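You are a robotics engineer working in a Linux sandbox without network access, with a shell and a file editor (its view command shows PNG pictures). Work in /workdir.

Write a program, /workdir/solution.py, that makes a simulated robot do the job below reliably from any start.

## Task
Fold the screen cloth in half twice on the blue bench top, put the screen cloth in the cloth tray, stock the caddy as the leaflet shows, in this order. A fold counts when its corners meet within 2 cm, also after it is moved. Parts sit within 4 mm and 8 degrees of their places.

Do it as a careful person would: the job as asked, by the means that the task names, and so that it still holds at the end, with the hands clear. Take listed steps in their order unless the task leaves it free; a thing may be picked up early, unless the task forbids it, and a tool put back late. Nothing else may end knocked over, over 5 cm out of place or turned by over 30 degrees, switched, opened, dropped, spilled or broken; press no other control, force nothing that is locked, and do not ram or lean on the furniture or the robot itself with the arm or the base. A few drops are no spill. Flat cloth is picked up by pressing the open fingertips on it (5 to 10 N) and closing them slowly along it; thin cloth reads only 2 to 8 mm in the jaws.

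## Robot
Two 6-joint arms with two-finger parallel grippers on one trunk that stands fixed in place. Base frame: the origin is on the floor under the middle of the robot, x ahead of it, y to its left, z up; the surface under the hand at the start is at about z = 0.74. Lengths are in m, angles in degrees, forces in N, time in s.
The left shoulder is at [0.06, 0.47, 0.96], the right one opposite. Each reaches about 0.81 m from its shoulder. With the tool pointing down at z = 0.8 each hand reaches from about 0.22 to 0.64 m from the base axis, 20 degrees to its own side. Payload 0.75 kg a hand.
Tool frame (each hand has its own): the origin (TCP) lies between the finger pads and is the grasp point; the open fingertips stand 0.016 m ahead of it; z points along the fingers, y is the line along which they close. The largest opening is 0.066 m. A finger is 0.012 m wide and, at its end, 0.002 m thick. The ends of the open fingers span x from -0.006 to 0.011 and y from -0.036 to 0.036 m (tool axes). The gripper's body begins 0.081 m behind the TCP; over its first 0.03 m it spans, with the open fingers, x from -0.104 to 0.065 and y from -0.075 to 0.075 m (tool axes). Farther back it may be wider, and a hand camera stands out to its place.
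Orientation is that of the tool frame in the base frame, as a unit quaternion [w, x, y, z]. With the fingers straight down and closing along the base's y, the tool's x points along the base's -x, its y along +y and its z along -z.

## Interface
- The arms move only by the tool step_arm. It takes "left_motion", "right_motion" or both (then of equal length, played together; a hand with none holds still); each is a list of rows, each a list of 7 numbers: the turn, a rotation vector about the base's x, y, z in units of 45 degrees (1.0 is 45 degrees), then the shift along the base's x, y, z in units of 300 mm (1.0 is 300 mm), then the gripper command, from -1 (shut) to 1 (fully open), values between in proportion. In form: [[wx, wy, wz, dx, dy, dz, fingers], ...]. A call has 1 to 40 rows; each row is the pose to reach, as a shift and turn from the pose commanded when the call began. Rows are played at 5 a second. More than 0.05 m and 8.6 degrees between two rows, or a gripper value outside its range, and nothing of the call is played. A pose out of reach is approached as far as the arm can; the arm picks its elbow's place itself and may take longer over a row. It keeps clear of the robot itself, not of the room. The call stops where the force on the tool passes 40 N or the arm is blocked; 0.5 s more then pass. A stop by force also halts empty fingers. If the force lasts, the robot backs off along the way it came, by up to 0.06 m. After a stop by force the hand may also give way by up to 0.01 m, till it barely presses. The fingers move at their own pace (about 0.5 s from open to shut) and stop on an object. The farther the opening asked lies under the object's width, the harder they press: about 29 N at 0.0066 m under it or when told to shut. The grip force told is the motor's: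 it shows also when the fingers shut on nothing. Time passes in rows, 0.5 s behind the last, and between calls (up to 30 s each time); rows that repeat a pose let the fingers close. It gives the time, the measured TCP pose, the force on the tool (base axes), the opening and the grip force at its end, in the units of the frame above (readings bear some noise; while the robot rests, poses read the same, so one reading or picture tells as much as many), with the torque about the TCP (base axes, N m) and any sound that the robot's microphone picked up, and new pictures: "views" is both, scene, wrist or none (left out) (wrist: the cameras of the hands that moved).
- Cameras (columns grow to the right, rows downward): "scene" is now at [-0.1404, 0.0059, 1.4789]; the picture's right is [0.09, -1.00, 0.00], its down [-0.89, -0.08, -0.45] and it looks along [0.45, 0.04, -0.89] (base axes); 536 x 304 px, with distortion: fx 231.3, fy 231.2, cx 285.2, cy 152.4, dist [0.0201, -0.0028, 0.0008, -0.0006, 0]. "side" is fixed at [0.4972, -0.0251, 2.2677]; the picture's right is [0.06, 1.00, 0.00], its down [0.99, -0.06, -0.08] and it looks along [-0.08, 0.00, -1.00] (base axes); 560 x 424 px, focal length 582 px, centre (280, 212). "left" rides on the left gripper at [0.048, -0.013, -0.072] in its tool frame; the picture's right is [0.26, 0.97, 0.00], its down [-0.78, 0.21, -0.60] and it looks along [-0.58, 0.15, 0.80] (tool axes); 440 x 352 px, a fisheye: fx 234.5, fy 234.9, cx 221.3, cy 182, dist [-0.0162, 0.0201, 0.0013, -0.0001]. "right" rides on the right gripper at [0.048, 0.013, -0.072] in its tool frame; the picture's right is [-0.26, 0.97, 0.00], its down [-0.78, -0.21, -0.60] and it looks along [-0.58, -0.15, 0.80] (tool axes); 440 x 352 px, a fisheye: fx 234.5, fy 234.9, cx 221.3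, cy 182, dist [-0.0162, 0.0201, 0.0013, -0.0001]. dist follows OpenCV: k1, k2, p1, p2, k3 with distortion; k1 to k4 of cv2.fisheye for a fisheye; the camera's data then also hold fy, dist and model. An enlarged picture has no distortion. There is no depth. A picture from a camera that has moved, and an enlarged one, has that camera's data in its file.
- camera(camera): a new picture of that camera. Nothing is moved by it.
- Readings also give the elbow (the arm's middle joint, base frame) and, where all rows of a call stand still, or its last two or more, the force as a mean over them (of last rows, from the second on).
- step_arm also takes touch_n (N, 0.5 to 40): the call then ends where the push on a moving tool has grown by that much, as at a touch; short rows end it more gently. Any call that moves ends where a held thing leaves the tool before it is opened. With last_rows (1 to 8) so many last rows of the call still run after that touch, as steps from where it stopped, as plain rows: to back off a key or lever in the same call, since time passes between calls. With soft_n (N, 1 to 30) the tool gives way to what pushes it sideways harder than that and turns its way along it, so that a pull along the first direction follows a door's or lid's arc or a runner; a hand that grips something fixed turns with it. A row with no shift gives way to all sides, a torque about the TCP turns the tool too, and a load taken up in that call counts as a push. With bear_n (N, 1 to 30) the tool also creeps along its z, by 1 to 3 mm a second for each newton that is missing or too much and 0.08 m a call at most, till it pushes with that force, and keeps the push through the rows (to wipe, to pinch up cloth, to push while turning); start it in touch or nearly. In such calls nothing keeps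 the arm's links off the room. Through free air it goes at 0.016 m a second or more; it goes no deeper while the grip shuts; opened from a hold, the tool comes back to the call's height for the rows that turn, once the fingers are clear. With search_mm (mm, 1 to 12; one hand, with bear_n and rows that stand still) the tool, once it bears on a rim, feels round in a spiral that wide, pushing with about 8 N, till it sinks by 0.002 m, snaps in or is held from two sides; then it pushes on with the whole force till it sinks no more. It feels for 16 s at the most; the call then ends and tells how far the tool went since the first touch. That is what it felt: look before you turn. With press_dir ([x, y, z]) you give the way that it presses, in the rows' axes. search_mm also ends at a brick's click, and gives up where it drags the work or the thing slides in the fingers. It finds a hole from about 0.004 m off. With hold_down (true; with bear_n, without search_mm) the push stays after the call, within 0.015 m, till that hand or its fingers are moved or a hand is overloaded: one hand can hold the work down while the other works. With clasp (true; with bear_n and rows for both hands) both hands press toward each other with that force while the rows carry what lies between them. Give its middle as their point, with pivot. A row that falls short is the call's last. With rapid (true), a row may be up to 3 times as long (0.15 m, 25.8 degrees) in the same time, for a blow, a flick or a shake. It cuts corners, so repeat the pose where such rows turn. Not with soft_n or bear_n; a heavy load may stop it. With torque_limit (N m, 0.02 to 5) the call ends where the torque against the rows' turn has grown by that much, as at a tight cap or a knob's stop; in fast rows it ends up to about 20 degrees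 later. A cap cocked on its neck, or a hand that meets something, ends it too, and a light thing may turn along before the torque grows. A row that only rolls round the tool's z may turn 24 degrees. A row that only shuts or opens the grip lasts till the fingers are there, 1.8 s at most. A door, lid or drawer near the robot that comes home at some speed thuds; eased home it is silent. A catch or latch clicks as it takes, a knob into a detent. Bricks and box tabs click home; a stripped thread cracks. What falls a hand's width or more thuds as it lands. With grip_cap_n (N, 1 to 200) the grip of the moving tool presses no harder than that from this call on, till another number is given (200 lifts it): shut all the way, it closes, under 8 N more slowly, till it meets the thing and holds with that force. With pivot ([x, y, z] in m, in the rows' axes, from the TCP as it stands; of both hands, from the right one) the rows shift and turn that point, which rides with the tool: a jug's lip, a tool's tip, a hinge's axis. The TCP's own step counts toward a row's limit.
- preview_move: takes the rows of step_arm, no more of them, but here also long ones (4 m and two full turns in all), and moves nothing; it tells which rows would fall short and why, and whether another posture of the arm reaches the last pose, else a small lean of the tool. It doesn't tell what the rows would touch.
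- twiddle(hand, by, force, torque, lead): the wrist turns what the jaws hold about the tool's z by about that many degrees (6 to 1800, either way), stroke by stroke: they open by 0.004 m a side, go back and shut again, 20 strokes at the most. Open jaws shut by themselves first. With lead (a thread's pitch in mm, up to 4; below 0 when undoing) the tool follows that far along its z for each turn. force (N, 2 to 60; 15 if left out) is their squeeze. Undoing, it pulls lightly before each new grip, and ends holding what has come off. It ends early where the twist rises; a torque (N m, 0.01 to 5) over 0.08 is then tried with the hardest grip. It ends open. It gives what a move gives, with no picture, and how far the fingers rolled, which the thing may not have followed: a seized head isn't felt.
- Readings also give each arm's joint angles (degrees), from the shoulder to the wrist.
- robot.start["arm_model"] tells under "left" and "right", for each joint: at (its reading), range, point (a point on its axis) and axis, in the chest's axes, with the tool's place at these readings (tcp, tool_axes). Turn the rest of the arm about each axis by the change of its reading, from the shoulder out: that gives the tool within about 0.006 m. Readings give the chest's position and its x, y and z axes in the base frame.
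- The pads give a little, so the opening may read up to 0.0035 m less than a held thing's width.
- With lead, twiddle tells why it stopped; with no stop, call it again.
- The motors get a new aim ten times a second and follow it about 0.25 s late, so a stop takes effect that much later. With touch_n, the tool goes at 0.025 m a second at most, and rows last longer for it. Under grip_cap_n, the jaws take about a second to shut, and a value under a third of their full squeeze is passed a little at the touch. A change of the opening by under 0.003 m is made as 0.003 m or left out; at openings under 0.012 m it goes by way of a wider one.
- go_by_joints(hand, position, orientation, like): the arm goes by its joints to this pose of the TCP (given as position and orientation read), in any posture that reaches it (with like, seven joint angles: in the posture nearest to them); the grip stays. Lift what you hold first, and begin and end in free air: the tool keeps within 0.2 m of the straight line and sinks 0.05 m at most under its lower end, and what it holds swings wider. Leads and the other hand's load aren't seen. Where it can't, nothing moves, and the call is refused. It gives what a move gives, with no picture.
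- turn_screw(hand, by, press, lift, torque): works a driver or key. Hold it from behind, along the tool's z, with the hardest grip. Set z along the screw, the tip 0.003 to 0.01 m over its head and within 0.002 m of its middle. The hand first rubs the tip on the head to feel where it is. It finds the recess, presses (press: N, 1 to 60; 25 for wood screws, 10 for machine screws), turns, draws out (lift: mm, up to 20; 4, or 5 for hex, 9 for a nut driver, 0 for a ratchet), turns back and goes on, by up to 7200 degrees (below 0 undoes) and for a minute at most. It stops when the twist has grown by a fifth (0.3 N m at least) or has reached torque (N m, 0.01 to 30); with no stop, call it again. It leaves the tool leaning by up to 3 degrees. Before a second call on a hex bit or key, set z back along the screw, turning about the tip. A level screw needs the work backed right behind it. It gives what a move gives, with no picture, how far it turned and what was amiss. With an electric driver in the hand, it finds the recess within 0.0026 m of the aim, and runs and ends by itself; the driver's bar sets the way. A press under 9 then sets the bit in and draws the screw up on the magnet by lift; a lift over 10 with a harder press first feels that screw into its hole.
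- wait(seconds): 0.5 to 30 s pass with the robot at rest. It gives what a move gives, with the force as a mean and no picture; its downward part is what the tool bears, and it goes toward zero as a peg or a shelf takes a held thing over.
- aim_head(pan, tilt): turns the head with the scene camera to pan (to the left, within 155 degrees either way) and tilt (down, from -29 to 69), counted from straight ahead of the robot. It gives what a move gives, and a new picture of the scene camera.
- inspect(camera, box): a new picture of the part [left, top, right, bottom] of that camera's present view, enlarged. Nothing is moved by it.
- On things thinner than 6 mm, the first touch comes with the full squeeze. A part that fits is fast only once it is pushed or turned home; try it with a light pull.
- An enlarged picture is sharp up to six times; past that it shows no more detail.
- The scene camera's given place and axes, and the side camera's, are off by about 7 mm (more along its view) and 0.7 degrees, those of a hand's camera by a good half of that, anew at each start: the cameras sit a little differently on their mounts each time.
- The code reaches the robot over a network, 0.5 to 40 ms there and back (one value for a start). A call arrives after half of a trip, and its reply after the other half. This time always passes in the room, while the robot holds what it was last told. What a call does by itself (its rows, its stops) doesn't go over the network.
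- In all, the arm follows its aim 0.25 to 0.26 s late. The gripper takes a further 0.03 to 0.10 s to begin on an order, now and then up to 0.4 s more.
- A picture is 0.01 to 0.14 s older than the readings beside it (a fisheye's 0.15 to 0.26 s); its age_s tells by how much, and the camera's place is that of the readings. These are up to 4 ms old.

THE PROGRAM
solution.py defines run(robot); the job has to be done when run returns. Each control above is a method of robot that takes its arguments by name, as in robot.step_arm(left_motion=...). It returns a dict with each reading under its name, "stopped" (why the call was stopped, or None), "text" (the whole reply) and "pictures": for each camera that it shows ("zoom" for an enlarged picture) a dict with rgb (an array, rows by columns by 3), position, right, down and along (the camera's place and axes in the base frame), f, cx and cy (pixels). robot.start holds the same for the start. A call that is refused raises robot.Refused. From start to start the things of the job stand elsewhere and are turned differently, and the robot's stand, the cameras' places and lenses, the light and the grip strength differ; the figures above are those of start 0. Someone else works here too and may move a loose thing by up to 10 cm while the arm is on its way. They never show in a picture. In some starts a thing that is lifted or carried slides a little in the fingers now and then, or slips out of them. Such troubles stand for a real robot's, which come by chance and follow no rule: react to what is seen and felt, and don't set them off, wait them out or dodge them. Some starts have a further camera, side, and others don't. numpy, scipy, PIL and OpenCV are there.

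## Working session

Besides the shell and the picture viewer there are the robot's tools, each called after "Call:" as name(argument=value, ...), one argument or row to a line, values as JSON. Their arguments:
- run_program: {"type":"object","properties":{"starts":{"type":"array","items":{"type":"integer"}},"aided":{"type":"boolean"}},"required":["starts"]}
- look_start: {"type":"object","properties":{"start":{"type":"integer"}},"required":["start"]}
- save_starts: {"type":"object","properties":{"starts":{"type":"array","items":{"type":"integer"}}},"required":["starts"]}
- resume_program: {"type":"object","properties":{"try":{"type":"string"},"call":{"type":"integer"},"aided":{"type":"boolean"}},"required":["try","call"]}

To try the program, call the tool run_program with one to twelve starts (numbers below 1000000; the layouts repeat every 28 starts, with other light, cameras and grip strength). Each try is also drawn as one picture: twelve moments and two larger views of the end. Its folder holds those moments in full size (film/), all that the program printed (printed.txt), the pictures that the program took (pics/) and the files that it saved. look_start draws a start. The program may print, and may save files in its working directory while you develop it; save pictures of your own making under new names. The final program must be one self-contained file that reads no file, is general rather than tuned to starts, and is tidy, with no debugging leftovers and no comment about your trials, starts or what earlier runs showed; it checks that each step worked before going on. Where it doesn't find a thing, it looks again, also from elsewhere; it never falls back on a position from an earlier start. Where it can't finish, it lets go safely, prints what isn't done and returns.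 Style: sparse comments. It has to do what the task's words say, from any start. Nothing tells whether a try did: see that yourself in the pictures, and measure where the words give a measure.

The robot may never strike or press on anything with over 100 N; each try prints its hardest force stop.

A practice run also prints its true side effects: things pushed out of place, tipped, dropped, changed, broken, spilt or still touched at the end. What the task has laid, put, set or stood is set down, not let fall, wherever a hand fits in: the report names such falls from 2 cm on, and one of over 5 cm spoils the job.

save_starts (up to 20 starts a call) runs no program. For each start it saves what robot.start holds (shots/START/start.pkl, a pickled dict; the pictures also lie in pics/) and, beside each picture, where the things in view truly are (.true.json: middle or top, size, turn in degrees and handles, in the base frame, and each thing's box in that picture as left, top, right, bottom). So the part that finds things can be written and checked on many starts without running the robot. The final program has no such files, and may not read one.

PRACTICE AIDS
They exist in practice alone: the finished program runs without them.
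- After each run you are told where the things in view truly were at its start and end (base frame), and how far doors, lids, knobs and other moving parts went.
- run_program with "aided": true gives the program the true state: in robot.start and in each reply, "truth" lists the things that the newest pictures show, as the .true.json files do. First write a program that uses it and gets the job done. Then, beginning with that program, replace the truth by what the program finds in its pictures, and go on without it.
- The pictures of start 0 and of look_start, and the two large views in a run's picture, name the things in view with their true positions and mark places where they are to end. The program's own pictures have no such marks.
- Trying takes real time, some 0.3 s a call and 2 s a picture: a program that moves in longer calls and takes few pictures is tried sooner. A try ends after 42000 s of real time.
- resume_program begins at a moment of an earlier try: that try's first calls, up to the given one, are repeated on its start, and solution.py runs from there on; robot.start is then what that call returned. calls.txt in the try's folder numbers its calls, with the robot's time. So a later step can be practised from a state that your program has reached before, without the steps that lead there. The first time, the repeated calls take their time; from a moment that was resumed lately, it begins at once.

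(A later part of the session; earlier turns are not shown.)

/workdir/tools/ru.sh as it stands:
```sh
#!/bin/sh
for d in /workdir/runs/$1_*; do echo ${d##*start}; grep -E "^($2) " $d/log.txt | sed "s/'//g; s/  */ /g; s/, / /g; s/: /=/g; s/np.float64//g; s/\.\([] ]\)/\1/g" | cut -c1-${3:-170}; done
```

Call:
run_program(
  starts=[121,123,124,125,126,129,132,133,137,139,116,120],
  aided=true,
)

```text
start 121: the program ran to its end; ended at 249 s after 145 calls; force stops 0; side effects: none; picture: runs/074_start121/film.png
truly, at the start (base frame, m): screen cloth middle [0.484, 0.059, 0.741], its own corners [[0.342, 0.216, 0.741], [0.327, -0.082, 0.741], [0.625, -0.092, 0.742], [0.638, 0.196, 0.741]], 100% lying open; blue bench top top [0.585, 0.025, 0.74], turned -90.0 degrees; cloth tray inside top [0.435, 0.36, 0.744], turned -90.0 degrees; cleaning caddy middle [0.507, -0.409, 0.754], turned -89.0 degrees; solvent bottle middle [0.352, -0.357, 0.793], turned -1.0 degrees; screen spray middle [0.339, -0.222, 0.794], turned 50.0 degrees; finger cot tube middle [0.291, -0.343, 0.775], turned -10.0 degrees; air blower middle [0.602, -0.226, 0.794], turned 103.0 degrees; swab tube middle [0.274, -0.485, 0.783], turned -42.0 degrees; lens brush middle [0.284, -0.113, 0.78], turned 97.0 degrees; inspection torch middle [0.351, -0.512, 0.782], turned 6.0 degrees; sticker tub middle [0.36, -0.142, 0.769], turned -89.0 degrees; cloth tray middle [0.435, 0.36, 0.752], turned -90.0 degrees
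truly, at the end (base frame, m): screen cloth middle [0.426, 0.368, 0.748], its own corners [[0.502, 0.313, 0.747], [0.501, 0.298, 0.757], [0.498, 0.302, 0.762], [0.498, 0.314, 0.745]], 26% lying open; blue bench top top [0.585, 0.025, 0.74], turned -90.0 degrees; cloth tray inside top [0.435, 0.36, 0.744], turned -90.0 degrees; cleaning caddy middle [0.507, -0.409, 0.754], turned -89.0 degrees; solvent bottle middle [0.352, -0.357, 0.793], turned -1.0 degrees; screen spray middle [0.339, -0.222, 0.794], turned 50.0 degrees; finger cot tube middle [0.291, -0.343, 0.775], turned -10.0 degrees; air blower middle [0.602, -0.226, 0.794], turned 103.0 degrees; swab tube middle [0.274, -0.485, 0.783], turned -42.0 degrees; lens brush middle [0.284, -0.113, 0.78], turned 97.0 degrees; inspection torch middle [0.351, -0.512, 0.782], turned 6.0 degrees; sticker tub middle [0.36, -0.142, 0.769], turned -89.0 degrees; cloth tray middle [0.435, 0.36, 0.752], turned -90.0 degrees; red lead middle [0.392, -0.915, 0.742]
Stopped: the screen spray or its neighbours do not stay in place. Not done: stocking the screen spray, stocking the solvent bottle, stocking the air blower, stocking the finger cot tube, stocking the sticker tub, stocking the inspection torch, stocking the lens brush, stocking the swab tube.

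start 123: the program ran to its end; ended at 398 s after 250 calls; force stops 0; side effects: none; picture: runs/074_start123/film.png
truly, at the start (base frame, m): screen cloth middle [0.395, 0.195, 0.741], its own corners [[0.235, 0.333, 0.741], [0.256, 0.036, 0.741], [0.554, 0.062, 0.742], [0.531, 0.35, 0.741]], 100% lying open; blue bench top top [0.535, 0.175, 0.74], turned -90.0 degrees; cloth tray inside top [0.385, 0.51, 0.744], turned -90.0 degrees; cleaning caddy middle [0.422, -0.049, 0.754], turned -177.0 degrees; solvent bottle middle [0.464, -0.297, 0.793], turned -41.0 degrees; screen spray middle [0.249, -0.109, 0.794], turned -102.0 degrees; finger cot tube middle [0.285, -0.393, 0.775], turned -169.0 degrees; air blower middle [0.25, -0.183, 0.794], turned -151.0 degrees; swab tube middle [0.261, -0.28, 0.783], turned -174.0 degrees; lens brush middle [0.224, -0.006, 0.78], turned 94.0 degrees; inspection torch middle [0.389, -0.315, 0.782], turned -103.0 degrees; sticker tub middle [0.361, -0.199, 0.769], turned 160.0 degrees; cloth tray middle [0.385, 0.51, 0.752], turned -90.0 degrees; leaflet middle [0.702, -0.072, 0.873], turned -94.0 degrees
truly, at the end (base frame, m): screen cloth middle [0.387, 0.537, 0.749], its own corners [[0.465, 0.476, 0.745], [0.469, 0.479, 0.755], [0.467, 0.482, 0.76], [0.457, 0.477, 0.745]], 26% lying open; blue bench top top [0.535, 0.175, 0.74], turned -90.0 degrees; cloth tray inside top [0.385, 0.51, 0.744], turned -90.0 degrees; cleaning caddy middle [0.422, -0.049, 0.754], turned -177.0 degrees; solvent bottle middle [0.511, -0.076, 0.798], turned -43.0 degrees; screen spray middle [0.453, -0.079, 0.799], turned -120.0 degrees; finger cot tube middle [0.398, -0.081, 0.78], turned -159.0 degrees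; air blower middle [0.339, -0.085, 0.799], turned -124.0 degrees; swab tube middle [0.509, -0.012, 0.788], turned 117.0 degrees; lens brush middle [0.448, -0.015, 0.785], turned -58.0 degrees; inspection torch middle [0.397, -0.017, 0.787], turned -71.0 degrees; sticker tub middle [0.335, -0.018, 0.774], turned 177.0 degrees; cloth tray middle [0.385, 0.51, 0.752], turned -90.0 degrees; red lead middle [0.342, -0.765, 0.742]; red power plug middle [0.49, -0.73, 0.745], turned -90.0 degrees; red usb plug middle [0.488, -0.8, 0.744], turned -90.0 degrees

start 124: the program ran to its end; ended at 867 s after 401 calls; force stops 0; side effects: none; picture: runs/074_start124/film.png
truly, at the start (base frame, m): screen cloth middle [0.349, 0.152, 0.741], its own corners [[0.192, 0.293, 0.741], [0.207, -0.004, 0.741], [0.505, 0.016, 0.742], [0.488, 0.304, 0.741]], 100% lying open; blue bench top top [0.535, 0.125, 0.74], turned -90.0 degrees; cloth tray inside top [0.385, 0.46, 0.744], turned -90.0 degrees; cleaning caddy middle [0.508, -0.132, 0.754], turned -95.0 degrees; solvent bottle middle [0.233, -0.319, 0.793], turned -108.0 degrees; screen spray middle [0.429, -0.371, 0.794], turned -19.0 degrees; finger cot tube middle [0.327, -0.307, 0.775], turned -68.0 degrees; air blower middle [0.236, -0.238, 0.794], turned 32.0 degrees; swab tube middle [0.372, -0.219, 0.783], turned -176.0 degrees; lens brush middle [0.336, -0.16, 0.78], turned -105.0 degrees; inspection torch middle [0.222, -0.15, 0.782], turned -155.0 degrees; sticker tub middle [0.344, -0.044, 0.769], turned -70.0 degrees; cloth tray middle [0.385, 0.46, 0.752], turned -90.0 degrees
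truly, at the end (base frame, m): screen cloth middle [0.382, 0.483, 0.749], its own corners [[0.457, 0.416, 0.746], [0.455, 0.411, 0.748], [0.449, 0.418, 0.761], [0.45, 0.421, 0.745]], 26% lying open; blue bench top top [0.535, 0.125, 0.74], turned -90.0 degrees; cloth tray inside top [0.385, 0.46, 0.744], turned -90.0 degrees; cleaning caddy middle [0.508, -0.132, 0.754], turned -95.0 degrees; solvent bottle middle [0.423, -0.323, 0.793], turned 93.0 degrees; screen spray middle [0.541, -0.107, 0.799], turned 3.0 degrees; finger cot tube middle [0.327, -0.307, 0.775], turned -68.0 degrees; air blower middle [0.236, -0.238, 0.794], turned 32.0 degrees; swab tube middle [0.372, -0.219, 0.783], turned -176.0 degrees; lens brush middle [0.336, -0.16, 0.78], turned -105.0 degrees; inspection torch middle [0.222, -0.15, 0.782], turned -155.0 degrees; sticker tub middle [0.344, -0.044, 0.769], turned -70.0 degrees; cloth tray middle [0.385, 0.46, 0.752], turned -90.0 degrees; red lead middle [0.342, -0.815, 0.742]; red power plug middle [0.49, -0.78, 0.745], turned -90.0 degrees; red usb plug middle [0.488, -0.85, 0.744], turned -90.0 degrees
Stopped: the solvent bottle does not go into its hole. Not done: stocking the solvent bottle, stocking the air blower, stocking the finger cot tube, stocking the sticker tub, stocking the inspection torch, stocking the lens brush, stocking the swab tube.

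start 125: the program ran to its end; ended at 446 s after 294 calls; force stops 0; side effects: none; picture: runs/074_start125/film.png
truly, at the start (base frame, m): screen cloth middle [0.431, 0.151, 0.741], its own corners [[0.252, 0.264, 0.741], [0.317, -0.027, 0.741], [0.608, 0.043, 0.742], [0.543, 0.324, 0.741]], 100% lying open; blue bench top top [0.535, 0.125, 0.74], turned -90.0 degrees; cloth tray inside top [0.385, 0.46, 0.744], turned -90.0 degrees; cleaning caddy middle [0.472, -0.172, 0.754], turned -92.0 degrees; solvent bottle middle [0.342, -0.077, 0.793], turned -86.0 degrees; screen spray middle [0.338, -0.431, 0.794], turned -49.0 degrees; finger cot tube middle [0.345, -0.168, 0.775], turned -21.0 degrees; air blower middle [0.256, -0.334, 0.794], turned 72.0 degrees; swab tube middle [0.23, -0.096, 0.783], turned 22.0 degrees; lens brush middle [0.288, -0.23, 0.78], turned -86.0 degrees; inspection torch middle [0.328, -0.281, 0.782], turned 94.0 degrees; sticker tub middle [0.421, -0.399, 0.769], turned 11.0 degrees; leaflet middle [0.735, -0.096, 0.873], turned -96.0 degrees
truly, at the end (base frame, m): screen cloth middle [0.383, 0.482, 0.748], its own corners [[0.452, 0.408, 0.747], [0.45, 0.407, 0.754], [0.445, 0.413, 0.76], [0.451, 0.413, 0.745]], 26% lying open; blue bench top top [0.535, 0.125, 0.74], turned -90.0 degrees; cloth tray inside top [0.385, 0.46, 0.744], turned -90.0 degrees; cleaning caddy middle [0.472, -0.172, 0.754], turned -92.0 degrees; solvent bottle middle [0.507, -0.087, 0.798], turned -70.0 degrees; screen spray middle [0.504, -0.145, 0.799], turned -22.0 degrees; finger cot tube middle [0.502, -0.199, 0.78], turned -6.0 degrees; air blower middle [0.499, -0.26, 0.799], turned 64.0 degrees; swab tube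 middle [0.441, -0.084, 0.788], turned 52.0 degrees; lens brush middle [0.439, -0.142, 0.785], turned -62.0 degrees; inspection torch middle [0.437, -0.196, 0.787], turned 94.0 degrees; sticker tub middle [0.434, -0.256, 0.774], turned 30.0 degrees; cloth tray middle [0.385, 0.46, 0.752], turned -90.0 degrees; red lead middle [0.342, -0.815, 0.742]; red power plug middle [0.49, -0.78, 0.745], turned -90.0 degrees; red usb plug middle [0.488, -0.85, 0.744], turned -90.0 degrees

start 126: the program ran to its end; ended at 118 s after 66 calls; force stops 0; side effects: none; picture: runs/074_start126/film.png
truly, at the start (base frame, m): screen cloth middle [0.368, 0.153, 0.741], its own corners [[0.193, 0.272, 0.741], [0.248, -0.021, 0.741], [0.541, 0.039, 0.742], [0.486, 0.322, 0.741]], 100% lying open; blue bench top top [0.535, 0.125, 0.74], turned -90.0 degrees; cloth tray inside top [0.385, 0.46, 0.744], turned -90.0 degrees; cleaning caddy middle [0.511, -0.208, 0.754], turned -101.0 degrees; solvent bottle middle [0.384, -0.248, 0.793], turned -149.0 degrees; screen spray middle [0.277, -0.182, 0.794], turned -45.0 degrees; finger cot tube middle [0.344, -0.182, 0.775], turned 98.0 degrees; air blower middle [0.362, -0.045, 0.794], turned 105.0 degrees; swab tube middle [0.209, -0.012, 0.783], turned 150.0 degrees; lens brush middle [0.224, -0.096, 0.78], turned -2.0 degrees; inspection torch middle [0.318, -0.275, 0.782], turned 176.0 degrees; sticker tub middle [0.383, -0.396, 0.769], turned -143.0 degrees; leaflet middle [0.724, -0.099, 0.873], turned -86.0 degrees; cloth tray middle [0.385, 0.46, 0.752], turned -90.0 degrees
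truly, at the end (base frame, m): screen cloth middle [0.368, 0.153, 0.741], its own corners [[0.193, 0.272, 0.741], [0.248, -0.021, 0.741], [0.541, 0.039, 0.742], [0.486, 0.322, 0.741]], 100% lying open; blue bench top top [0.535, 0.125, 0.74], turned -90.0 degrees; cloth tray inside top [0.385, 0.46, 0.744], turned -90.0 degrees; cleaning caddy middle [0.511, -0.208, 0.754], turned -101.0 degrees; solvent bottle middle [0.384, -0.248, 0.793], turned -149.0 degrees; screen spray middle [0.277, -0.182, 0.794], turned -45.0 degrees; finger cot tube middle [0.344, -0.182, 0.775], turned 98.0 degrees; air blower middle [0.362, -0.045, 0.794], turned 105.0 degrees; swab tube middle [0.209, -0.012, 0.783], turned 150.0 degrees; lens brush middle [0.224, -0.096, 0.78], turned -2.0 degrees; inspection torch middle [0.318, -0.275, 0.782], turned 176.0 degrees; sticker tub middle [0.383, -0.396, 0.769], turned -143.0 degrees; cloth tray middle [0.385, 0.46, 0.752], turned -90.0 degrees; red lead middle [0.342, -0.815, 0.742]; red power plug middle [0.49, -0.78, 0.745], turned -90.0 degrees; red usb plug middle [0.488, -0.85, 0.744], turned -90.0 degrees
Stopped: the air blower or its neighbours do not stay in place. Not done: folding the cloth, putting it in the tray, stocking the screen spray, stocking the solvent bottle, stocking the air blower, stocking the finger cot tube, stocking the sticker tub, stocking the inspection torch, stocking the lens brush, stocking the swab tube.

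start 129: the program ran to its end; ended at 389 s after 244 calls; force stops 0; side effects: none; picture: runs/074_start129/film.png
truly, at the start (base frame, m): screen cloth middle [0.397, 0.068, 0.741], its own corners [[0.251, 0.221, 0.741], [0.243, -0.077, 0.741], [0.542, -0.08, 0.742], [0.548, 0.209, 0.741]], 100% lying open; blue bench top top [0.535, 0.025, 0.74], turned -90.0 degrees; cloth tray inside top [0.385, 0.36, 0.744], turned -90.0 degrees; cleaning caddy middle [0.518, -0.411, 0.754], turned -89.0 degrees; solvent bottle middle [0.387, -0.519, 0.793], turned 156.0 degrees; screen spray middle [0.293, -0.296, 0.794], turned 68.0 degrees; finger cot tube middle [0.39, -0.396, 0.775], turned -9.0 degrees; air blower middle [0.233, -0.199, 0.794], turned 111.0 degrees; swab tube middle [0.442, -0.143, 0.783], turned 63.0 degrees; lens brush middle [0.293, -0.406, 0.78], turned -78.0 degrees; inspection torch middle [0.352, -0.225, 0.782], turned -46.0 degrees; sticker tub middle [0.233, -0.339, 0.769], turned -1.0 degrees; cloth tray middle [0.385, 0.36, 0.752], turned -90.0 degrees
truly, at the end (base frame, m): screen cloth middle [0.375, 0.384, 0.748], its own corners [[0.441, 0.315, 0.747], [0.438, 0.306, 0.76], [0.44, 0.315, 0.764], [0.438, 0.317, 0.745]], 26% lying open; blue bench top top [0.535, 0.025, 0.74], turned -90.0 degrees; cloth tray inside top [0.385, 0.36, 0.744], turned -90.0 degrees; cleaning caddy middle [0.518, -0.411, 0.754], turned -89.0 degrees; solvent bottle middle [0.547, -0.323, 0.798], turned -138.0 degrees; screen spray middle [0.548, -0.382, 0.799], turned 41.0 degrees; finger cot tube middle [0.549, -0.436, 0.78], turned 32.0 degrees; air blower middle [0.549, -0.498, 0.799], turned 102.0 degrees; swab tube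 middle [0.483, -0.324, 0.788], turned 42.0 degrees; lens brush middle [0.482, -0.383, 0.785], turned -22.0 degrees; inspection torch middle [0.484, -0.436, 0.787], turned -81.0 degrees; sticker tub middle [0.486, -0.498, 0.774], turned -12.0 degrees; cloth tray middle [0.385, 0.36, 0.752], turned -90.0 degrees; red lead middle [0.342, -0.915, 0.742]; red power plug middle [0.49, -0.88, 0.745], turned -90.0 degrees

start 132: the program ran to its end; ended at 393 s after 252 calls; force stops 0; side effects: none; picture: runs/074_start132/film.png
truly, at the start (base frame, m): screen cloth middle [0.37, 0.07, 0.741], its own corners [[0.224, 0.223, 0.741], [0.217, -0.075, 0.741], [0.515, -0.077, 0.742], [0.52, 0.211, 0.741]], 100% lying open; blue bench top top [0.535, 0.025, 0.74], turned -90.0 degrees; cloth tray inside top [0.385, 0.36, 0.744], turned -90.0 degrees; cleaning caddy middle [0.467, -0.262, 0.754], turned 93.0 degrees; solvent bottle middle [0.257, -0.424, 0.793], turned 174.0 degrees; screen spray middle [0.313, -0.15, 0.794], turned 85.0 degrees; finger cot tube middle [0.232, -0.357, 0.775], turned 167.0 degrees; air blower middle [0.338, -0.209, 0.794], turned -83.0 degrees; swab tube middle [0.231, -0.295, 0.783], turned 140.0 degrees; lens brush middle [0.286, -0.298, 0.78], turned 160.0 degrees; inspection torch middle [0.346, -0.378, 0.782], turned -127.0 degrees; sticker tub middle [0.342, -0.321, 0.769], turned -13.0 degrees; cloth tray middle [0.385, 0.36, 0.752], turned -90.0 degrees; leaflet middle [0.695, -0.257, 0.873], turned -85.0 degrees
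truly, at the end (base frame, m): screen cloth middle [0.381, 0.384, 0.749], its own corners [[0.46, 0.328, 0.746], [0.457, 0.317, 0.753], [0.45, 0.32, 0.764], [0.454, 0.329, 0.745]], 27% lying open; blue bench top top [0.535, 0.025, 0.74], turned -90.0 degrees; cloth tray inside top [0.385, 0.36, 0.744], turned -90.0 degrees; cleaning caddy middle [0.467, -0.262, 0.754], turned 93.0 degrees; solvent bottle middle [0.442, -0.352, 0.798], turned -142.0 degrees; screen spray middle [0.438, -0.293, 0.799], turned 49.0 degrees; finger cot tube middle [0.434, -0.239, 0.78], turned -85.0 degrees; air blower middle [0.433, -0.179, 0.799], turned -88.0 degrees; swab tube middle [0.507, -0.348, 0.788], turned 140.0 degrees; lens brush middle [0.503, -0.29, 0.785], turned -145.0 degrees; inspection torch middle [0.5, -0.236, 0.787], turned -118.0 degrees; sticker tub middle [0.495, -0.176, 0.774], turned 83.0 degrees; cloth tray middle [0.385, 0.36, 0.752], turned -90.0 degrees; red lead middle [0.342, -0.915, 0.742]; red power plug middle [0.49, -0.88, 0.745], turned -90.0 degrees

start 133: the program ran to its end; ended at 464 s after 288 calls; force stops 0; side effects: none; picture: runs/074_start133/film.png
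truly, at the start (base frame, m): screen cloth middle [0.412, 0.213, 0.741], its own corners [[0.248, 0.346, 0.741], [0.278, 0.05, 0.741], [0.575, 0.085, 0.742], [0.544, 0.372, 0.741]], 100% lying open; blue bench top top [0.535, 0.175, 0.74], turned -90.0 degrees; cloth tray inside top [0.385, 0.51, 0.744], turned -90.0 degrees; cleaning caddy middle [0.525, -0.125, 0.754], turned -81.0 degrees; solvent bottle middle [0.397, -0.008, 0.793], turned 28.0 degrees; screen spray middle [0.332, -0.146, 0.794], turned 57.0 degrees; finger cot tube middle [0.352, -0.213, 0.775], turned 65.0 degrees; air blower middle [0.218, -0.168, 0.794], turned -100.0 degrees; swab tube middle [0.283, -0.286, 0.783], turned 72.0 degrees; lens brush middle [0.307, -0.069, 0.78], turned -36.0 degrees; inspection torch middle [0.294, -0.206, 0.782], turned -155.0 degrees; sticker tub middle [0.247, -0.035, 0.769], turned 18.0 degrees
truly, at the end (base frame, m): screen cloth middle [0.383, 0.537, 0.748], its own corners [[0.448, 0.462, 0.747], [0.447, 0.461, 0.758], [0.447, 0.466, 0.762], [0.444, 0.465, 0.745]], 26% lying open; blue bench top top [0.535, 0.175, 0.74], turned -90.0 degrees; cloth tray inside top [0.385, 0.51, 0.744], turned -90.0 degrees; cleaning caddy middle [0.525, -0.125, 0.754], turned -81.0 degrees; solvent bottle middle [0.544, -0.033, 0.798], turned -84.0 degrees; screen spray middle [0.551, -0.093, 0.799], turned 31.0 degrees; finger cot tube middle [0.56, -0.146, 0.78], turned 116.0 degrees; air blower middle [0.569, -0.207, 0.799], turned 106.0 degrees; swab tube middle [0.479, -0.043, 0.788], turned 88.0 degrees; lens brush middle [0.487, -0.103, 0.785], turned -13.0 degrees; inspection torch middle [0.496, -0.156, 0.787], turned -172.0 degrees; sticker tub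 middle [0.505, -0.215, 0.774], turned 32.0 degrees; cloth tray middle [0.385, 0.51, 0.752], turned -90.0 degrees; red lead middle [0.342, -0.765, 0.742]; red power plug middle [0.49, -0.73, 0.745], turned -90.0 degrees; red usb plug middle [0.488, -0.8, 0.744], turned -90.0 degrees

start 137: the program ran to its end; ended at 118 s after 63 calls; force stops 2, the hardest at 48 N; side effects: none; picture: runs/074_start137/film.png
truly, at the start (base frame, m): screen cloth middle [0.437, 0.023, 0.741], its own corners [[0.287, 0.172, 0.741], [0.287, -0.126, 0.741], [0.586, -0.121, 0.742], [0.584, 0.168, 0.741]], 99% lying open; blue bench top top [0.535, 0.025, 0.74], turned -90.0 degrees; cloth tray inside top [0.385, 0.36, 0.744], turned -90.0 degrees; cleaning caddy middle [0.483, -0.25, 0.754], turned 74.0 degrees; solvent bottle middle [0.263, -0.158, 0.793], turned -45.0 degrees; screen spray middle [0.259, -0.321, 0.794], turned 25.0 degrees; finger cot tube middle [0.354, -0.44, 0.775], turned -103.0 degrees; air blower middle [0.24, -0.394, 0.794], turned 101.0 degrees; swab tube middle [0.278, -0.258, 0.783], turned -22.0 degrees; lens brush middle [0.348, -0.358, 0.78], turned 124.0 degrees; inspection torch middle [0.37, -0.501, 0.782], turned 43.0 degrees; sticker tub middle [0.337, -0.151, 0.769], turned 112.0 degrees; leaflet middle [0.746, -0.27, 0.873], turned -92.0 degrees; cloth tray middle [0.385, 0.36, 0.752], turned -90.0 degrees
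truly, at the end (base frame, m): screen cloth middle [0.373, 0.148, 0.785], its own corners [[0.512, 0.204, 0.743], [0.243, 0.191, 0.831], [0.246, 0.17, 0.818], [0.502, 0.204, 0.741]], 39% lying open; blue bench top top [0.535, 0.025, 0.74], turned -90.0 degrees; cloth tray inside top [0.385, 0.36, 0.744], turned -90.0 degrees; cleaning caddy middle [0.322, 0.05, 0.802], turned 110.0 degrees; solvent bottle middle [0.263, -0.158, 0.793], turned -45.0 degrees; screen spray middle [0.259, -0.321, 0.794], turned 25.0 degrees; finger cot tube middle [0.354, -0.44, 0.775], turned -103.0 degrees; air blower middle [0.24, -0.394, 0.794], turned 101.0 degrees; swab tube middle [0.278, -0.258, 0.783], turned -22.0 degrees; lens brush middle [0.348, -0.358, 0.78], turned 124.0 degrees; inspection torch middle [0.37, -0.501, 0.782], turned 43.0 degrees; sticker tub middle [0.337, -0.151, 0.769], turned 112.0 degrees; cloth tray middle [0.385, 0.36, 0.752], turned -90.0 degrees; red lead middle [0.342, -0.915, 0.742]
Stopped: the folded strip is not to be seen. Not done: folding the cloth, putting it in the tray, stocking the screen spray, stocking the solvent bottle, stocking the air blower, stocking the finger cot tube, stocking the sticker tub, stocking the inspection torch, stocking the lens brush, stocking the swab tube.

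start 139: the program ran to its end; ended at 258 s after 154 calls; force stops 0; side effects: none; picture: runs/074_start139/film.png
truly, at the start (base frame, m): screen cloth middle [0.394, 0.067, 0.741], its own corners [[0.219, 0.186, 0.741], [0.274, -0.107, 0.741], [0.567, -0.047, 0.742], [0.512, 0.236, 0.741]], 100% lying open; blue bench top top [0.535, 0.025, 0.74], turned -90.0 degrees; cloth tray inside top [0.385, 0.36, 0.744], turned -90.0 degrees; cleaning caddy middle [0.486, -0.272, 0.754], turned -84.0 degrees; solvent bottle middle [0.353, -0.366, 0.793], turned -72.0 degrees; screen spray middle [0.224, -0.494, 0.794], turned -83.0 degrees; finger cot tube middle [0.303, -0.444, 0.775], turned 75.0 degrees; air blower middle [0.4, -0.517, 0.794], turned 96.0 degrees; swab tube middle [0.355, -0.255, 0.783], turned -151.0 degrees; lens brush middle [0.351, -0.315, 0.78], turned 90.0 degrees; inspection torch middle [0.328, -0.171, 0.782], turned 86.0 degrees; sticker tub middle [0.22, -0.246, 0.769], turned -54.0 degrees
truly, at the end (base frame, m): screen cloth middle [0.387, 0.388, 0.748], its own corners [[0.456, 0.316, 0.747], [0.453, 0.313, 0.754], [0.45, 0.321, 0.761], [0.454, 0.319, 0.745]], 26% lying open; blue bench top top [0.535, 0.025, 0.74], turned -90.0 degrees; cloth tray inside top [0.385, 0.36, 0.744], turned -90.0 degrees; cleaning caddy middle [0.486, -0.272, 0.754], turned -84.0 degrees; solvent bottle middle [0.353, -0.366, 0.793], turned -72.0 degrees; screen spray middle [0.224, -0.494, 0.794], turned -83.0 degrees; finger cot tube middle [0.303, -0.444, 0.775], turned 75.0 degrees; air blower middle [0.4, -0.517, 0.794], turned 96.0 degrees; swab tube middle [0.355, -0.255, 0.783], turned -151.0 degrees; lens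 brush middle [0.351, -0.315, 0.78], turned 90.0 degrees; inspection torch middle [0.328, -0.171, 0.782], turned 86.0 degrees; sticker tub middle [0.22, -0.246, 0.769], turned -54.0 degrees; cloth tray middle [0.385, 0.36, 0.752], turned -90.0 degrees; red lead middle [0.342, -0.915, 0.742]; red power plug middle [0.49, -0.88, 0.745], turned -90.0 degrees
Stopped: the screen spray is not between the fingers. Not done: stocking the screen spray, stocking the solvent bottle, stocking the air blower, stocking the finger cot tube, stocking the sticker tub, stocking the inspection torch, stocking the lens brush, stocking the swab tube.

start 116: the program ran to its end; ended at 432 s after 270 calls; force stops 0; side effects: none; picture: runs/074_start116/film.png
truly, at the start (base frame, m): screen cloth middle [0.408, 0.162, 0.741], its own corners [[0.249, 0.301, 0.741], [0.268, 0.004, 0.741], [0.566, 0.028, 0.742], [0.545, 0.316, 0.741]], 100% lying open; blue bench top top [0.535, 0.125, 0.74], turned -90.0 degrees; cloth tray inside top [0.385, 0.46, 0.744], turned -90.0 degrees; cleaning caddy middle [0.465, -0.237, 0.754], turned -92.0 degrees; solvent bottle middle [0.212, -0.112, 0.793], turned -21.0 degrees; screen spray middle [0.48, -0.032, 0.794], turned -90.0 degrees; finger cot tube middle [0.293, -0.414, 0.775], turned 147.0 degrees; air blower middle [0.338, -0.203, 0.794], turned -84.0 degrees; swab tube middle [0.289, -0.329, 0.783], turned 60.0 degrees; lens brush middle [0.314, -0.14, 0.78], turned -93.0 degrees; inspection torch middle [0.256, -0.038, 0.782], turned 156.0 degrees; sticker tub middle [0.225, -0.371, 0.769], turned -43.0 degrees; cloth tray middle [0.385, 0.46, 0.752], turned -90.0 degrees; leaflet middle [0.702, -0.089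, 0.873], turned -78.0 degrees
truly, at the end (base frame, m): screen cloth middle [0.382, 0.478, 0.748], its own corners [[0.458, 0.413, 0.747], [0.457, 0.414, 0.757], [0.454, 0.414, 0.76], [0.454, 0.414, 0.745]], 26% lying open; blue bench top top [0.535, 0.125, 0.74], turned -90.0 degrees; cloth tray inside top [0.385, 0.46, 0.744], turned -90.0 degrees; cleaning caddy middle [0.465, -0.237, 0.754], turned -92.0 degrees; solvent bottle middle [0.497, -0.15, 0.798], turned 110.0 degrees; screen spray middle [0.495, -0.208, 0.799], turned -101.0 degrees; finger cot tube middle [0.495, -0.263, 0.78], turned -162.0 degrees; air blower middle [0.492, -0.325, 0.799], turned -129.0 degrees; swab tube middle [0.432, -0.148, 0.788], turned 73.0 degrees; lens brush middle [0.433, -0.207, 0.785], turned -79.0 degrees; inspection torch middle [0.43, -0.262, 0.787], turned 121.0 degrees; sticker tub middle [0.43, -0.322, 0.774], turned -21.0 degrees; cloth tray middle [0.385, 0.46, 0.752], turned -90.0 degrees; red lead middle [0.342, -0.815, 0.742]; red power plug middle [0.49, -0.78, 0.745], turned -90.0 degrees; red usb plug middle [0.488, -0.85, 0.744], turned -90.0 degrees

start 120: the program ran to its end; ended at 451 s after 295 calls; force stops 0; side effects: none; picture: runs/074_start120/film.png
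truly, at the start (base frame, m): screen cloth middle [0.482, 0.098, 0.741], its own corners [[0.336, 0.251, 0.741], [0.329, -0.047, 0.741], [0.627, -0.049, 0.742], [0.632, 0.239, 0.741]], 99% lying open; blue bench top top [0.585, 0.075, 0.74], turned -90.0 degrees; cloth tray inside top [0.435, 0.41, 0.744], turned -90.0 degrees; cleaning caddy middle [0.576, -0.251, 0.754], turned -91.0 degrees; solvent bottle middle [0.423, -0.086, 0.793], turned 175.0 degrees; screen spray middle [0.421, -0.44, 0.794], turned -120.0 degrees; finger cot tube middle [0.366, -0.113, 0.775], turned -19.0 degrees; air blower middle [0.34, -0.398, 0.794], turned -88.0 degrees; swab tube middle [0.439, -0.245, 0.783], turned -105.0 degrees; lens brush middle [0.369, -0.183, 0.78], turned 39.0 degrees; inspection torch middle [0.273, -0.37, 0.782], turned 85.0 degrees; sticker tub middle [0.299, -0.183, 0.769], turned -180.0 degrees
truly, at the end (base frame, m): screen cloth middle [0.435, 0.416, 0.748], its own corners [[0.524, 0.371, 0.747], [0.523, 0.367, 0.75], [0.521, 0.372, 0.753], [0.519, 0.371, 0.745]], 26% lying open; blue bench top top [0.585, 0.075, 0.74], turned -90.0 degrees; cloth tray inside top [0.435, 0.41, 0.744], turned -90.0 degrees; cleaning caddy middle [0.576, -0.251, 0.754], turned -91.0 degrees; solvent bottle middle [0.607, -0.164, 0.798], turned 145.0 degrees; screen spray middle [0.607, -0.223, 0.799], turned -101.0 degrees; finger cot tube middle [0.606, -0.278, 0.78], turned -13.0 degrees; air blower middle [0.605, -0.339, 0.799], turned -88.0 degrees; swab tube middle [0.543, -0.162, 0.788], turned -104.0 degrees; lens brush middle [0.541, -0.223, 0.785], turned 63.0 degrees; inspection torch middle [0.543, -0.277, 0.787], turned 82.0 degrees; sticker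 tub middle [0.54, -0.338, 0.774], turned 145.0 degrees; cloth tray middle [0.435, 0.41, 0.752], turned -90.0 degrees; red lead middle [0.392, -0.865, 0.742]; red power plug middle [0.54, -0.83, 0.745], turned -90.0 degrees
```

```bash
cd /workdir; tools/ru.sh 074 'C (f1|tap|seen|pinched)|N hang|R|FAILED|MOVED|STOP|SHORT|P trouble' 130 | sed 's/; the commanded.*//; s/c3,c2.*//'
```

```text
116
N hang #66 (143 -5 41) (146 -4 39) (-149 28 44) (-148 9 38)
C f1 #72 (2 8 1) (0 1 2) 
C tap #100 (-2 7 2) (5 6 12) (6 4 15) max 17 top 20 c3 (105 65 0) 
C seen #103 (-2 7 2) (5 6 12) (6 4 15) max 17 top 20 c3 (105 65 0) [109.6 71.2] [-0.5 0 ] 1.8
C seen #124 (1 4 2) (-0 3 12) (0 0 15) max 15 top 27 c3 (67 71 4) [68.8 72.3] [-2.5 -0.5] 1.1
R cloth max 15 xy 4 off (-3 18 4) | parts ok ok ok ok ok ok ok ok
120
STOP call 61 stopped in row 2 (left hand)=the held thing left the tool
N hang #71 (138 3 39) (147 6 39) (-149 21 51) (-149 8 44)
C f1 #77 (1 7 1) (0 2 2) 
C tap #104 (-2 6 2) (5 5 9) (2 2 15) max 15 top 21 c3 (89 74 0) 
C seen #107 (-2 6 2) (5 5 9) (2 2 15) max 15 top 21 c3 (89 74 0) [95 78.4] [-3.5 -0.5] 0.0
C seen #128 (-0 6 1) (3 4 10) (-11 3 14) max 18 top 23 c3 (73 76 4) [77.3 78 ] [-13.5 -1.2] 0.0
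C pinched #135 (-0 5 2) (3 4 9) (-19 -6 22) max 30 top 40 c3 (57 84 4) 2.5
C seen #141 (-0 5 2) (4 4 5) (-1 2 8) max 8 top 23 c3 (61 85 4) [67 86] [-6 -2.2] 0.0
R cloth max 8 xy 6 off (0 6 4) | parts ok ok ok ok ok ok ok ok
121
N hang #51 (142 -14 41) (147 -13 41) (-148 12 48) (-149 -5 44)
C f1 #57 (4 4 2) (3 6 2) 
C tap #83 (0 6 1) (17 6 12) (12 3 18) max 22 top 20 c3 (89 72 0) 
C seen #86 (0 6 1) (17 6 12) (12 3 18) max 22 top 20 c3 (89 72 0) [103.8 76.8] [-1 -0.5] 8.5
C seen #107 (1 4 2) (16 3 12) (12 0 17) max 21 top 27 c3 (69 64 4) [85 66.5] [-3.5 -0.5] 5.1
P trouble #115 the screen spray or its neighbours do not stay in place true [-198.5 157.6] z-29 t0
P trouble #123 the screen spray or its neighbours do not stay in place true [-198.5 157.6] z-29 t0
P trouble #131 the screen spray or its neighbours do not stay in place true [-198.5 157.6] z-29 t0
P trouble #139 the screen spray or its neighbours do not stay in place true [-198.5 157.6] z-29 t0
FAILED #141 the screen spray or its neighbours do not stay in place
R cloth max 21 xy 16 off (-9 8 4) | parts true [-198.5 157.6] z-29 t0 true [-184.5 -36.7] z-29 t0 true [ 62.5 269.1] z-29 t0 true 
123
STOP call 46 stopped in row 2 (left hand)=the held thing left the tool
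N hang #57 (140 -11 43) (148 -7 42) (-149 17 47) (-149 10 40)
C f1 #63 (7 7 1) (5 3 2) 
C tap #90 (2 11 0) (14 11 11) (7 7 17) max 21 top 23 c3 (112 62 0) 
C seen #93 (2 11 0) (14 11 11) (7 7 17) max 21 top 23 c3 (112 62 0) [125.3 72.8] [-7 -1] 7.8
C seen #114 (1 8 0) (-2 12 10) (-5 10 15) max 19 top 29 c3 (53 73 4) [54.8 83.8] [-7 -2.5] 4.7
R cloth max 19 xy 12 off (2 27 5) | parts ok ok ok ok ok ok ok ok
124
N hang #48 (136 -3 43) (142 -0 41) (-150 27 57) (-151 12 50)
C f1 #54 (5 12 0) (5 12 2) 
C tap #82 (2 11 1) (12 8 3) (4 -1 16) max 19 top 21 c3 (125 60 0) 
C seen #85 (2 11 1) (12 8 3) (4 -1 16) max 19 top 21 c3 (125 60 0) [139.9 65.6] [-9 2] 10.0
C seen #118 (5 7 1) (10 5 3) (3 -1 16) max 17 top 26 c3 (59 65 4) [71.3 71 ] [-8 0] 6.0
P trouble #194 the solvent bottle does not go into its hole true [-187.6 -49.2] z169 t24
P trouble #254 the solvent bottle does not go into its hole true [-188.6 -48.2] z166 t24
P trouble #320 the solvent bottle does not go into its hole true [-188.6 -47.2] z161 t17
P trouble #388 the solvent bottle does not go into its hole true [-186.6 -49.2] z152 t15
FAILED #397 the solvent bottle does not go into its hole
R cloth max 17 xy 11 off (-3 23 5) | parts ok true [-123.6 -276.2] z-29 t0 true [-295.3 -17 ] z-29 t0 true [-209.7 -147 ] z-29 t0 
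125
N hang #53 (139 5 40) (145 7 40) (-152 -1 41) (-154 -5 38)
C f1 #59 (6 5 2) (5 6 2) 
C tap #86 (1 5 1) (1 0 10) (-4 -5 15) max 19 top 23 c3 (131 63 0) 
C seen #89 (1 5 1) (1 0 10) (-4 -5 15) max 19 top 23 c3 (131 63 0) [131.1 67.2] [-6.7 0 ] 0.0
C seen #110 (5 1 2) (6 -1 9) (-0 -6 15) max 16 top 26 c3 (67 67 4) [73.5 66.5] [-5.8 0.5] 0.0
P trouble #213 the sticker tub does not go into its hole true [-0.5 0.4] z7 t0
R cloth max 16 xy 9 off (-2 22 4) | parts ok ok ok ok ok ok ok ok
126
P trouble #36 the air blower or its neighbours do not stay in place true [-162.9 254 ] z-29 t0
P trouble #44 the air blower or its neighbours do not stay in place true [-162.9 254 ] z-29 t0
P trouble #52 the air blower or its neighbours do not stay in place true [-162.9 254 ] z-29 t0
P trouble #60 the air blower or its neighbours do not stay in place true [-162.9 254 ] z-29 t0
FAILED #62 the air blower or its neighbours do not stay in place
R cloth max 419 xy 419 off (-17 -307 -3) | parts true [-269.9 3.5] z-29 t0 true [-174.3 -120.7] z-29 t0 true [-162.9 254 ] z-29 t0
129
N hang #48 (141 -10 41) (145 -9 40) (-147 15 52) (-148 6 46)
C f1 #54 (5 4 2) (4 3 2) 
C tap #80 (-2 6 1) (11 3 14) (2 2 19) max 19 top 21 c3 (84 75 0) 
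C seen #83 (-2 6 1) (11 3 14) (2 2 19) max 19 top 21 c3 (84 75 0) [93.5 77 ] [-5.5 0.5] 7.5
C seen #104 (2 3 2) (11 0 15) (2 2 19) max 19 top 26 c3 (66 53 4) [74 56] [-6.5 0.8] 4.5
R cloth max 19 xy 11 off (-10 24 4) | parts ok ok ok ok ok ok ok ok
132
N hang #50 (141 2 40) (146 3 39) (-150 17 44) (-152 12 36)
C f1 #56 (4 8 1) (4 4 2) 
C tap #84 (0 7 1) (10 4 6) (12 -14 23) max 33 top 28 c3 (86 64 0) 
C seen #87 (0 7 1) (10 4 6) (12 -14 23) max 33 top 28 c3 (86 64 0) [99.5 66 ] [-0.3 1 ] 8.0
C seen #108 (1 6 1) (12 3 8) (9 -4 19) max 22 top 29 c3 (53 69 4) [65.5 71.8] [-4.5 1.5] 4.8
R cloth max 22 xy 13 off (-4 24 5) | parts ok ok ok ok ok ok ok ok
133
N hang #73 (137 0 40) (142 3 39) (-154 21 50) (-154 10 44)
C f1 #79 (3 7 1) (3 2 2) 
C tap #107 (-1 9 1) (5 6 13) (1 6 15) max 16 top 20 c3 (75 66 0) 
C seen #110 (-1 9 1) (5 6 13) (1 6 15) max 16 top 20 c3 (75 66 0) [79.2 72.3] [-5 0] 1.0
C seen #131 (3 4 2) (4 3 13) (-1 3 17) max 17 top 27 c3 (64 60 4) [68.5 64.3] [-6 1] 0.6
R cloth max 17 xy 5 off (-2 27 4) | parts ok ok ok ok ok ok ok ok
137
N hang #51 (148 5 45) (154 7 44) (-137 37 39) (-141 20 32)
STOP call 53 stopped in row 19 (right hand)=the force on the tool passed its limit at 48 N (the readings are from after the stop);
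STOP call 55 stopped in row 17 (right hand)=the force on the tool passed its limit at 40 N (the readings are from after the stop);
C f1 #57 (10 -2 2) (1 18 19) 
FAILED #58 the folded strip is not to be seen
STOP call 59 stopped in row 4 (right hand)=the force on the tool changed by as much as was asked
R cloth max 283 xy 269 off (-12 -212 41) | parts true [ -43.8 -333.2] z-29 t0 true [ -60 -114.5] z-29 t0 true [ -23.2 -514.8] z-29
139
N hang #50 (143 2 42) (150 4 41) (-145 23 49) (-148 11 43)
C f1 #56 (6 5 2) (4 7 2) 
C tap #84 (0 6 1) (8 2 10) (4 -1 14) max 15 top 21 c3 (113 63 0) 
C seen #87 (0 6 1) (8 2 10) (4 -1 14) max 15 top 21 c3 (113 63 0) [120.6 67.5] [-4.5 0.5] 4.5
C seen #108 (3 2 2) (6 -1 9) (-2 -4 16) max 17 top 28 c3 (63 69 4) [68.3 68.5] [-8 0.5] 2.7
P trouble #118 the screen spray is not between the fingers true [-289.8 -254 ] z-29 t0
P trouble #128 the screen spray is not between the fingers true [-289.8 -254 ] z-29 t0
P trouble #138 the screen spray is not between the fingers true [-289.8 -254 ] z-29 t0
P trouble #148 the screen spray is not between the fingers true [-289.8 -254 ] z-29 t0
FAILED #150 the screen spray is not between the fingers
R cloth max 17 xy 9 off (2 28 4) | parts true [-289.8 -254 ] z-29 t0 true [-154.6 -185 ] z-29 t0 true [-125.9 -162.1] z-29 t0 true
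```

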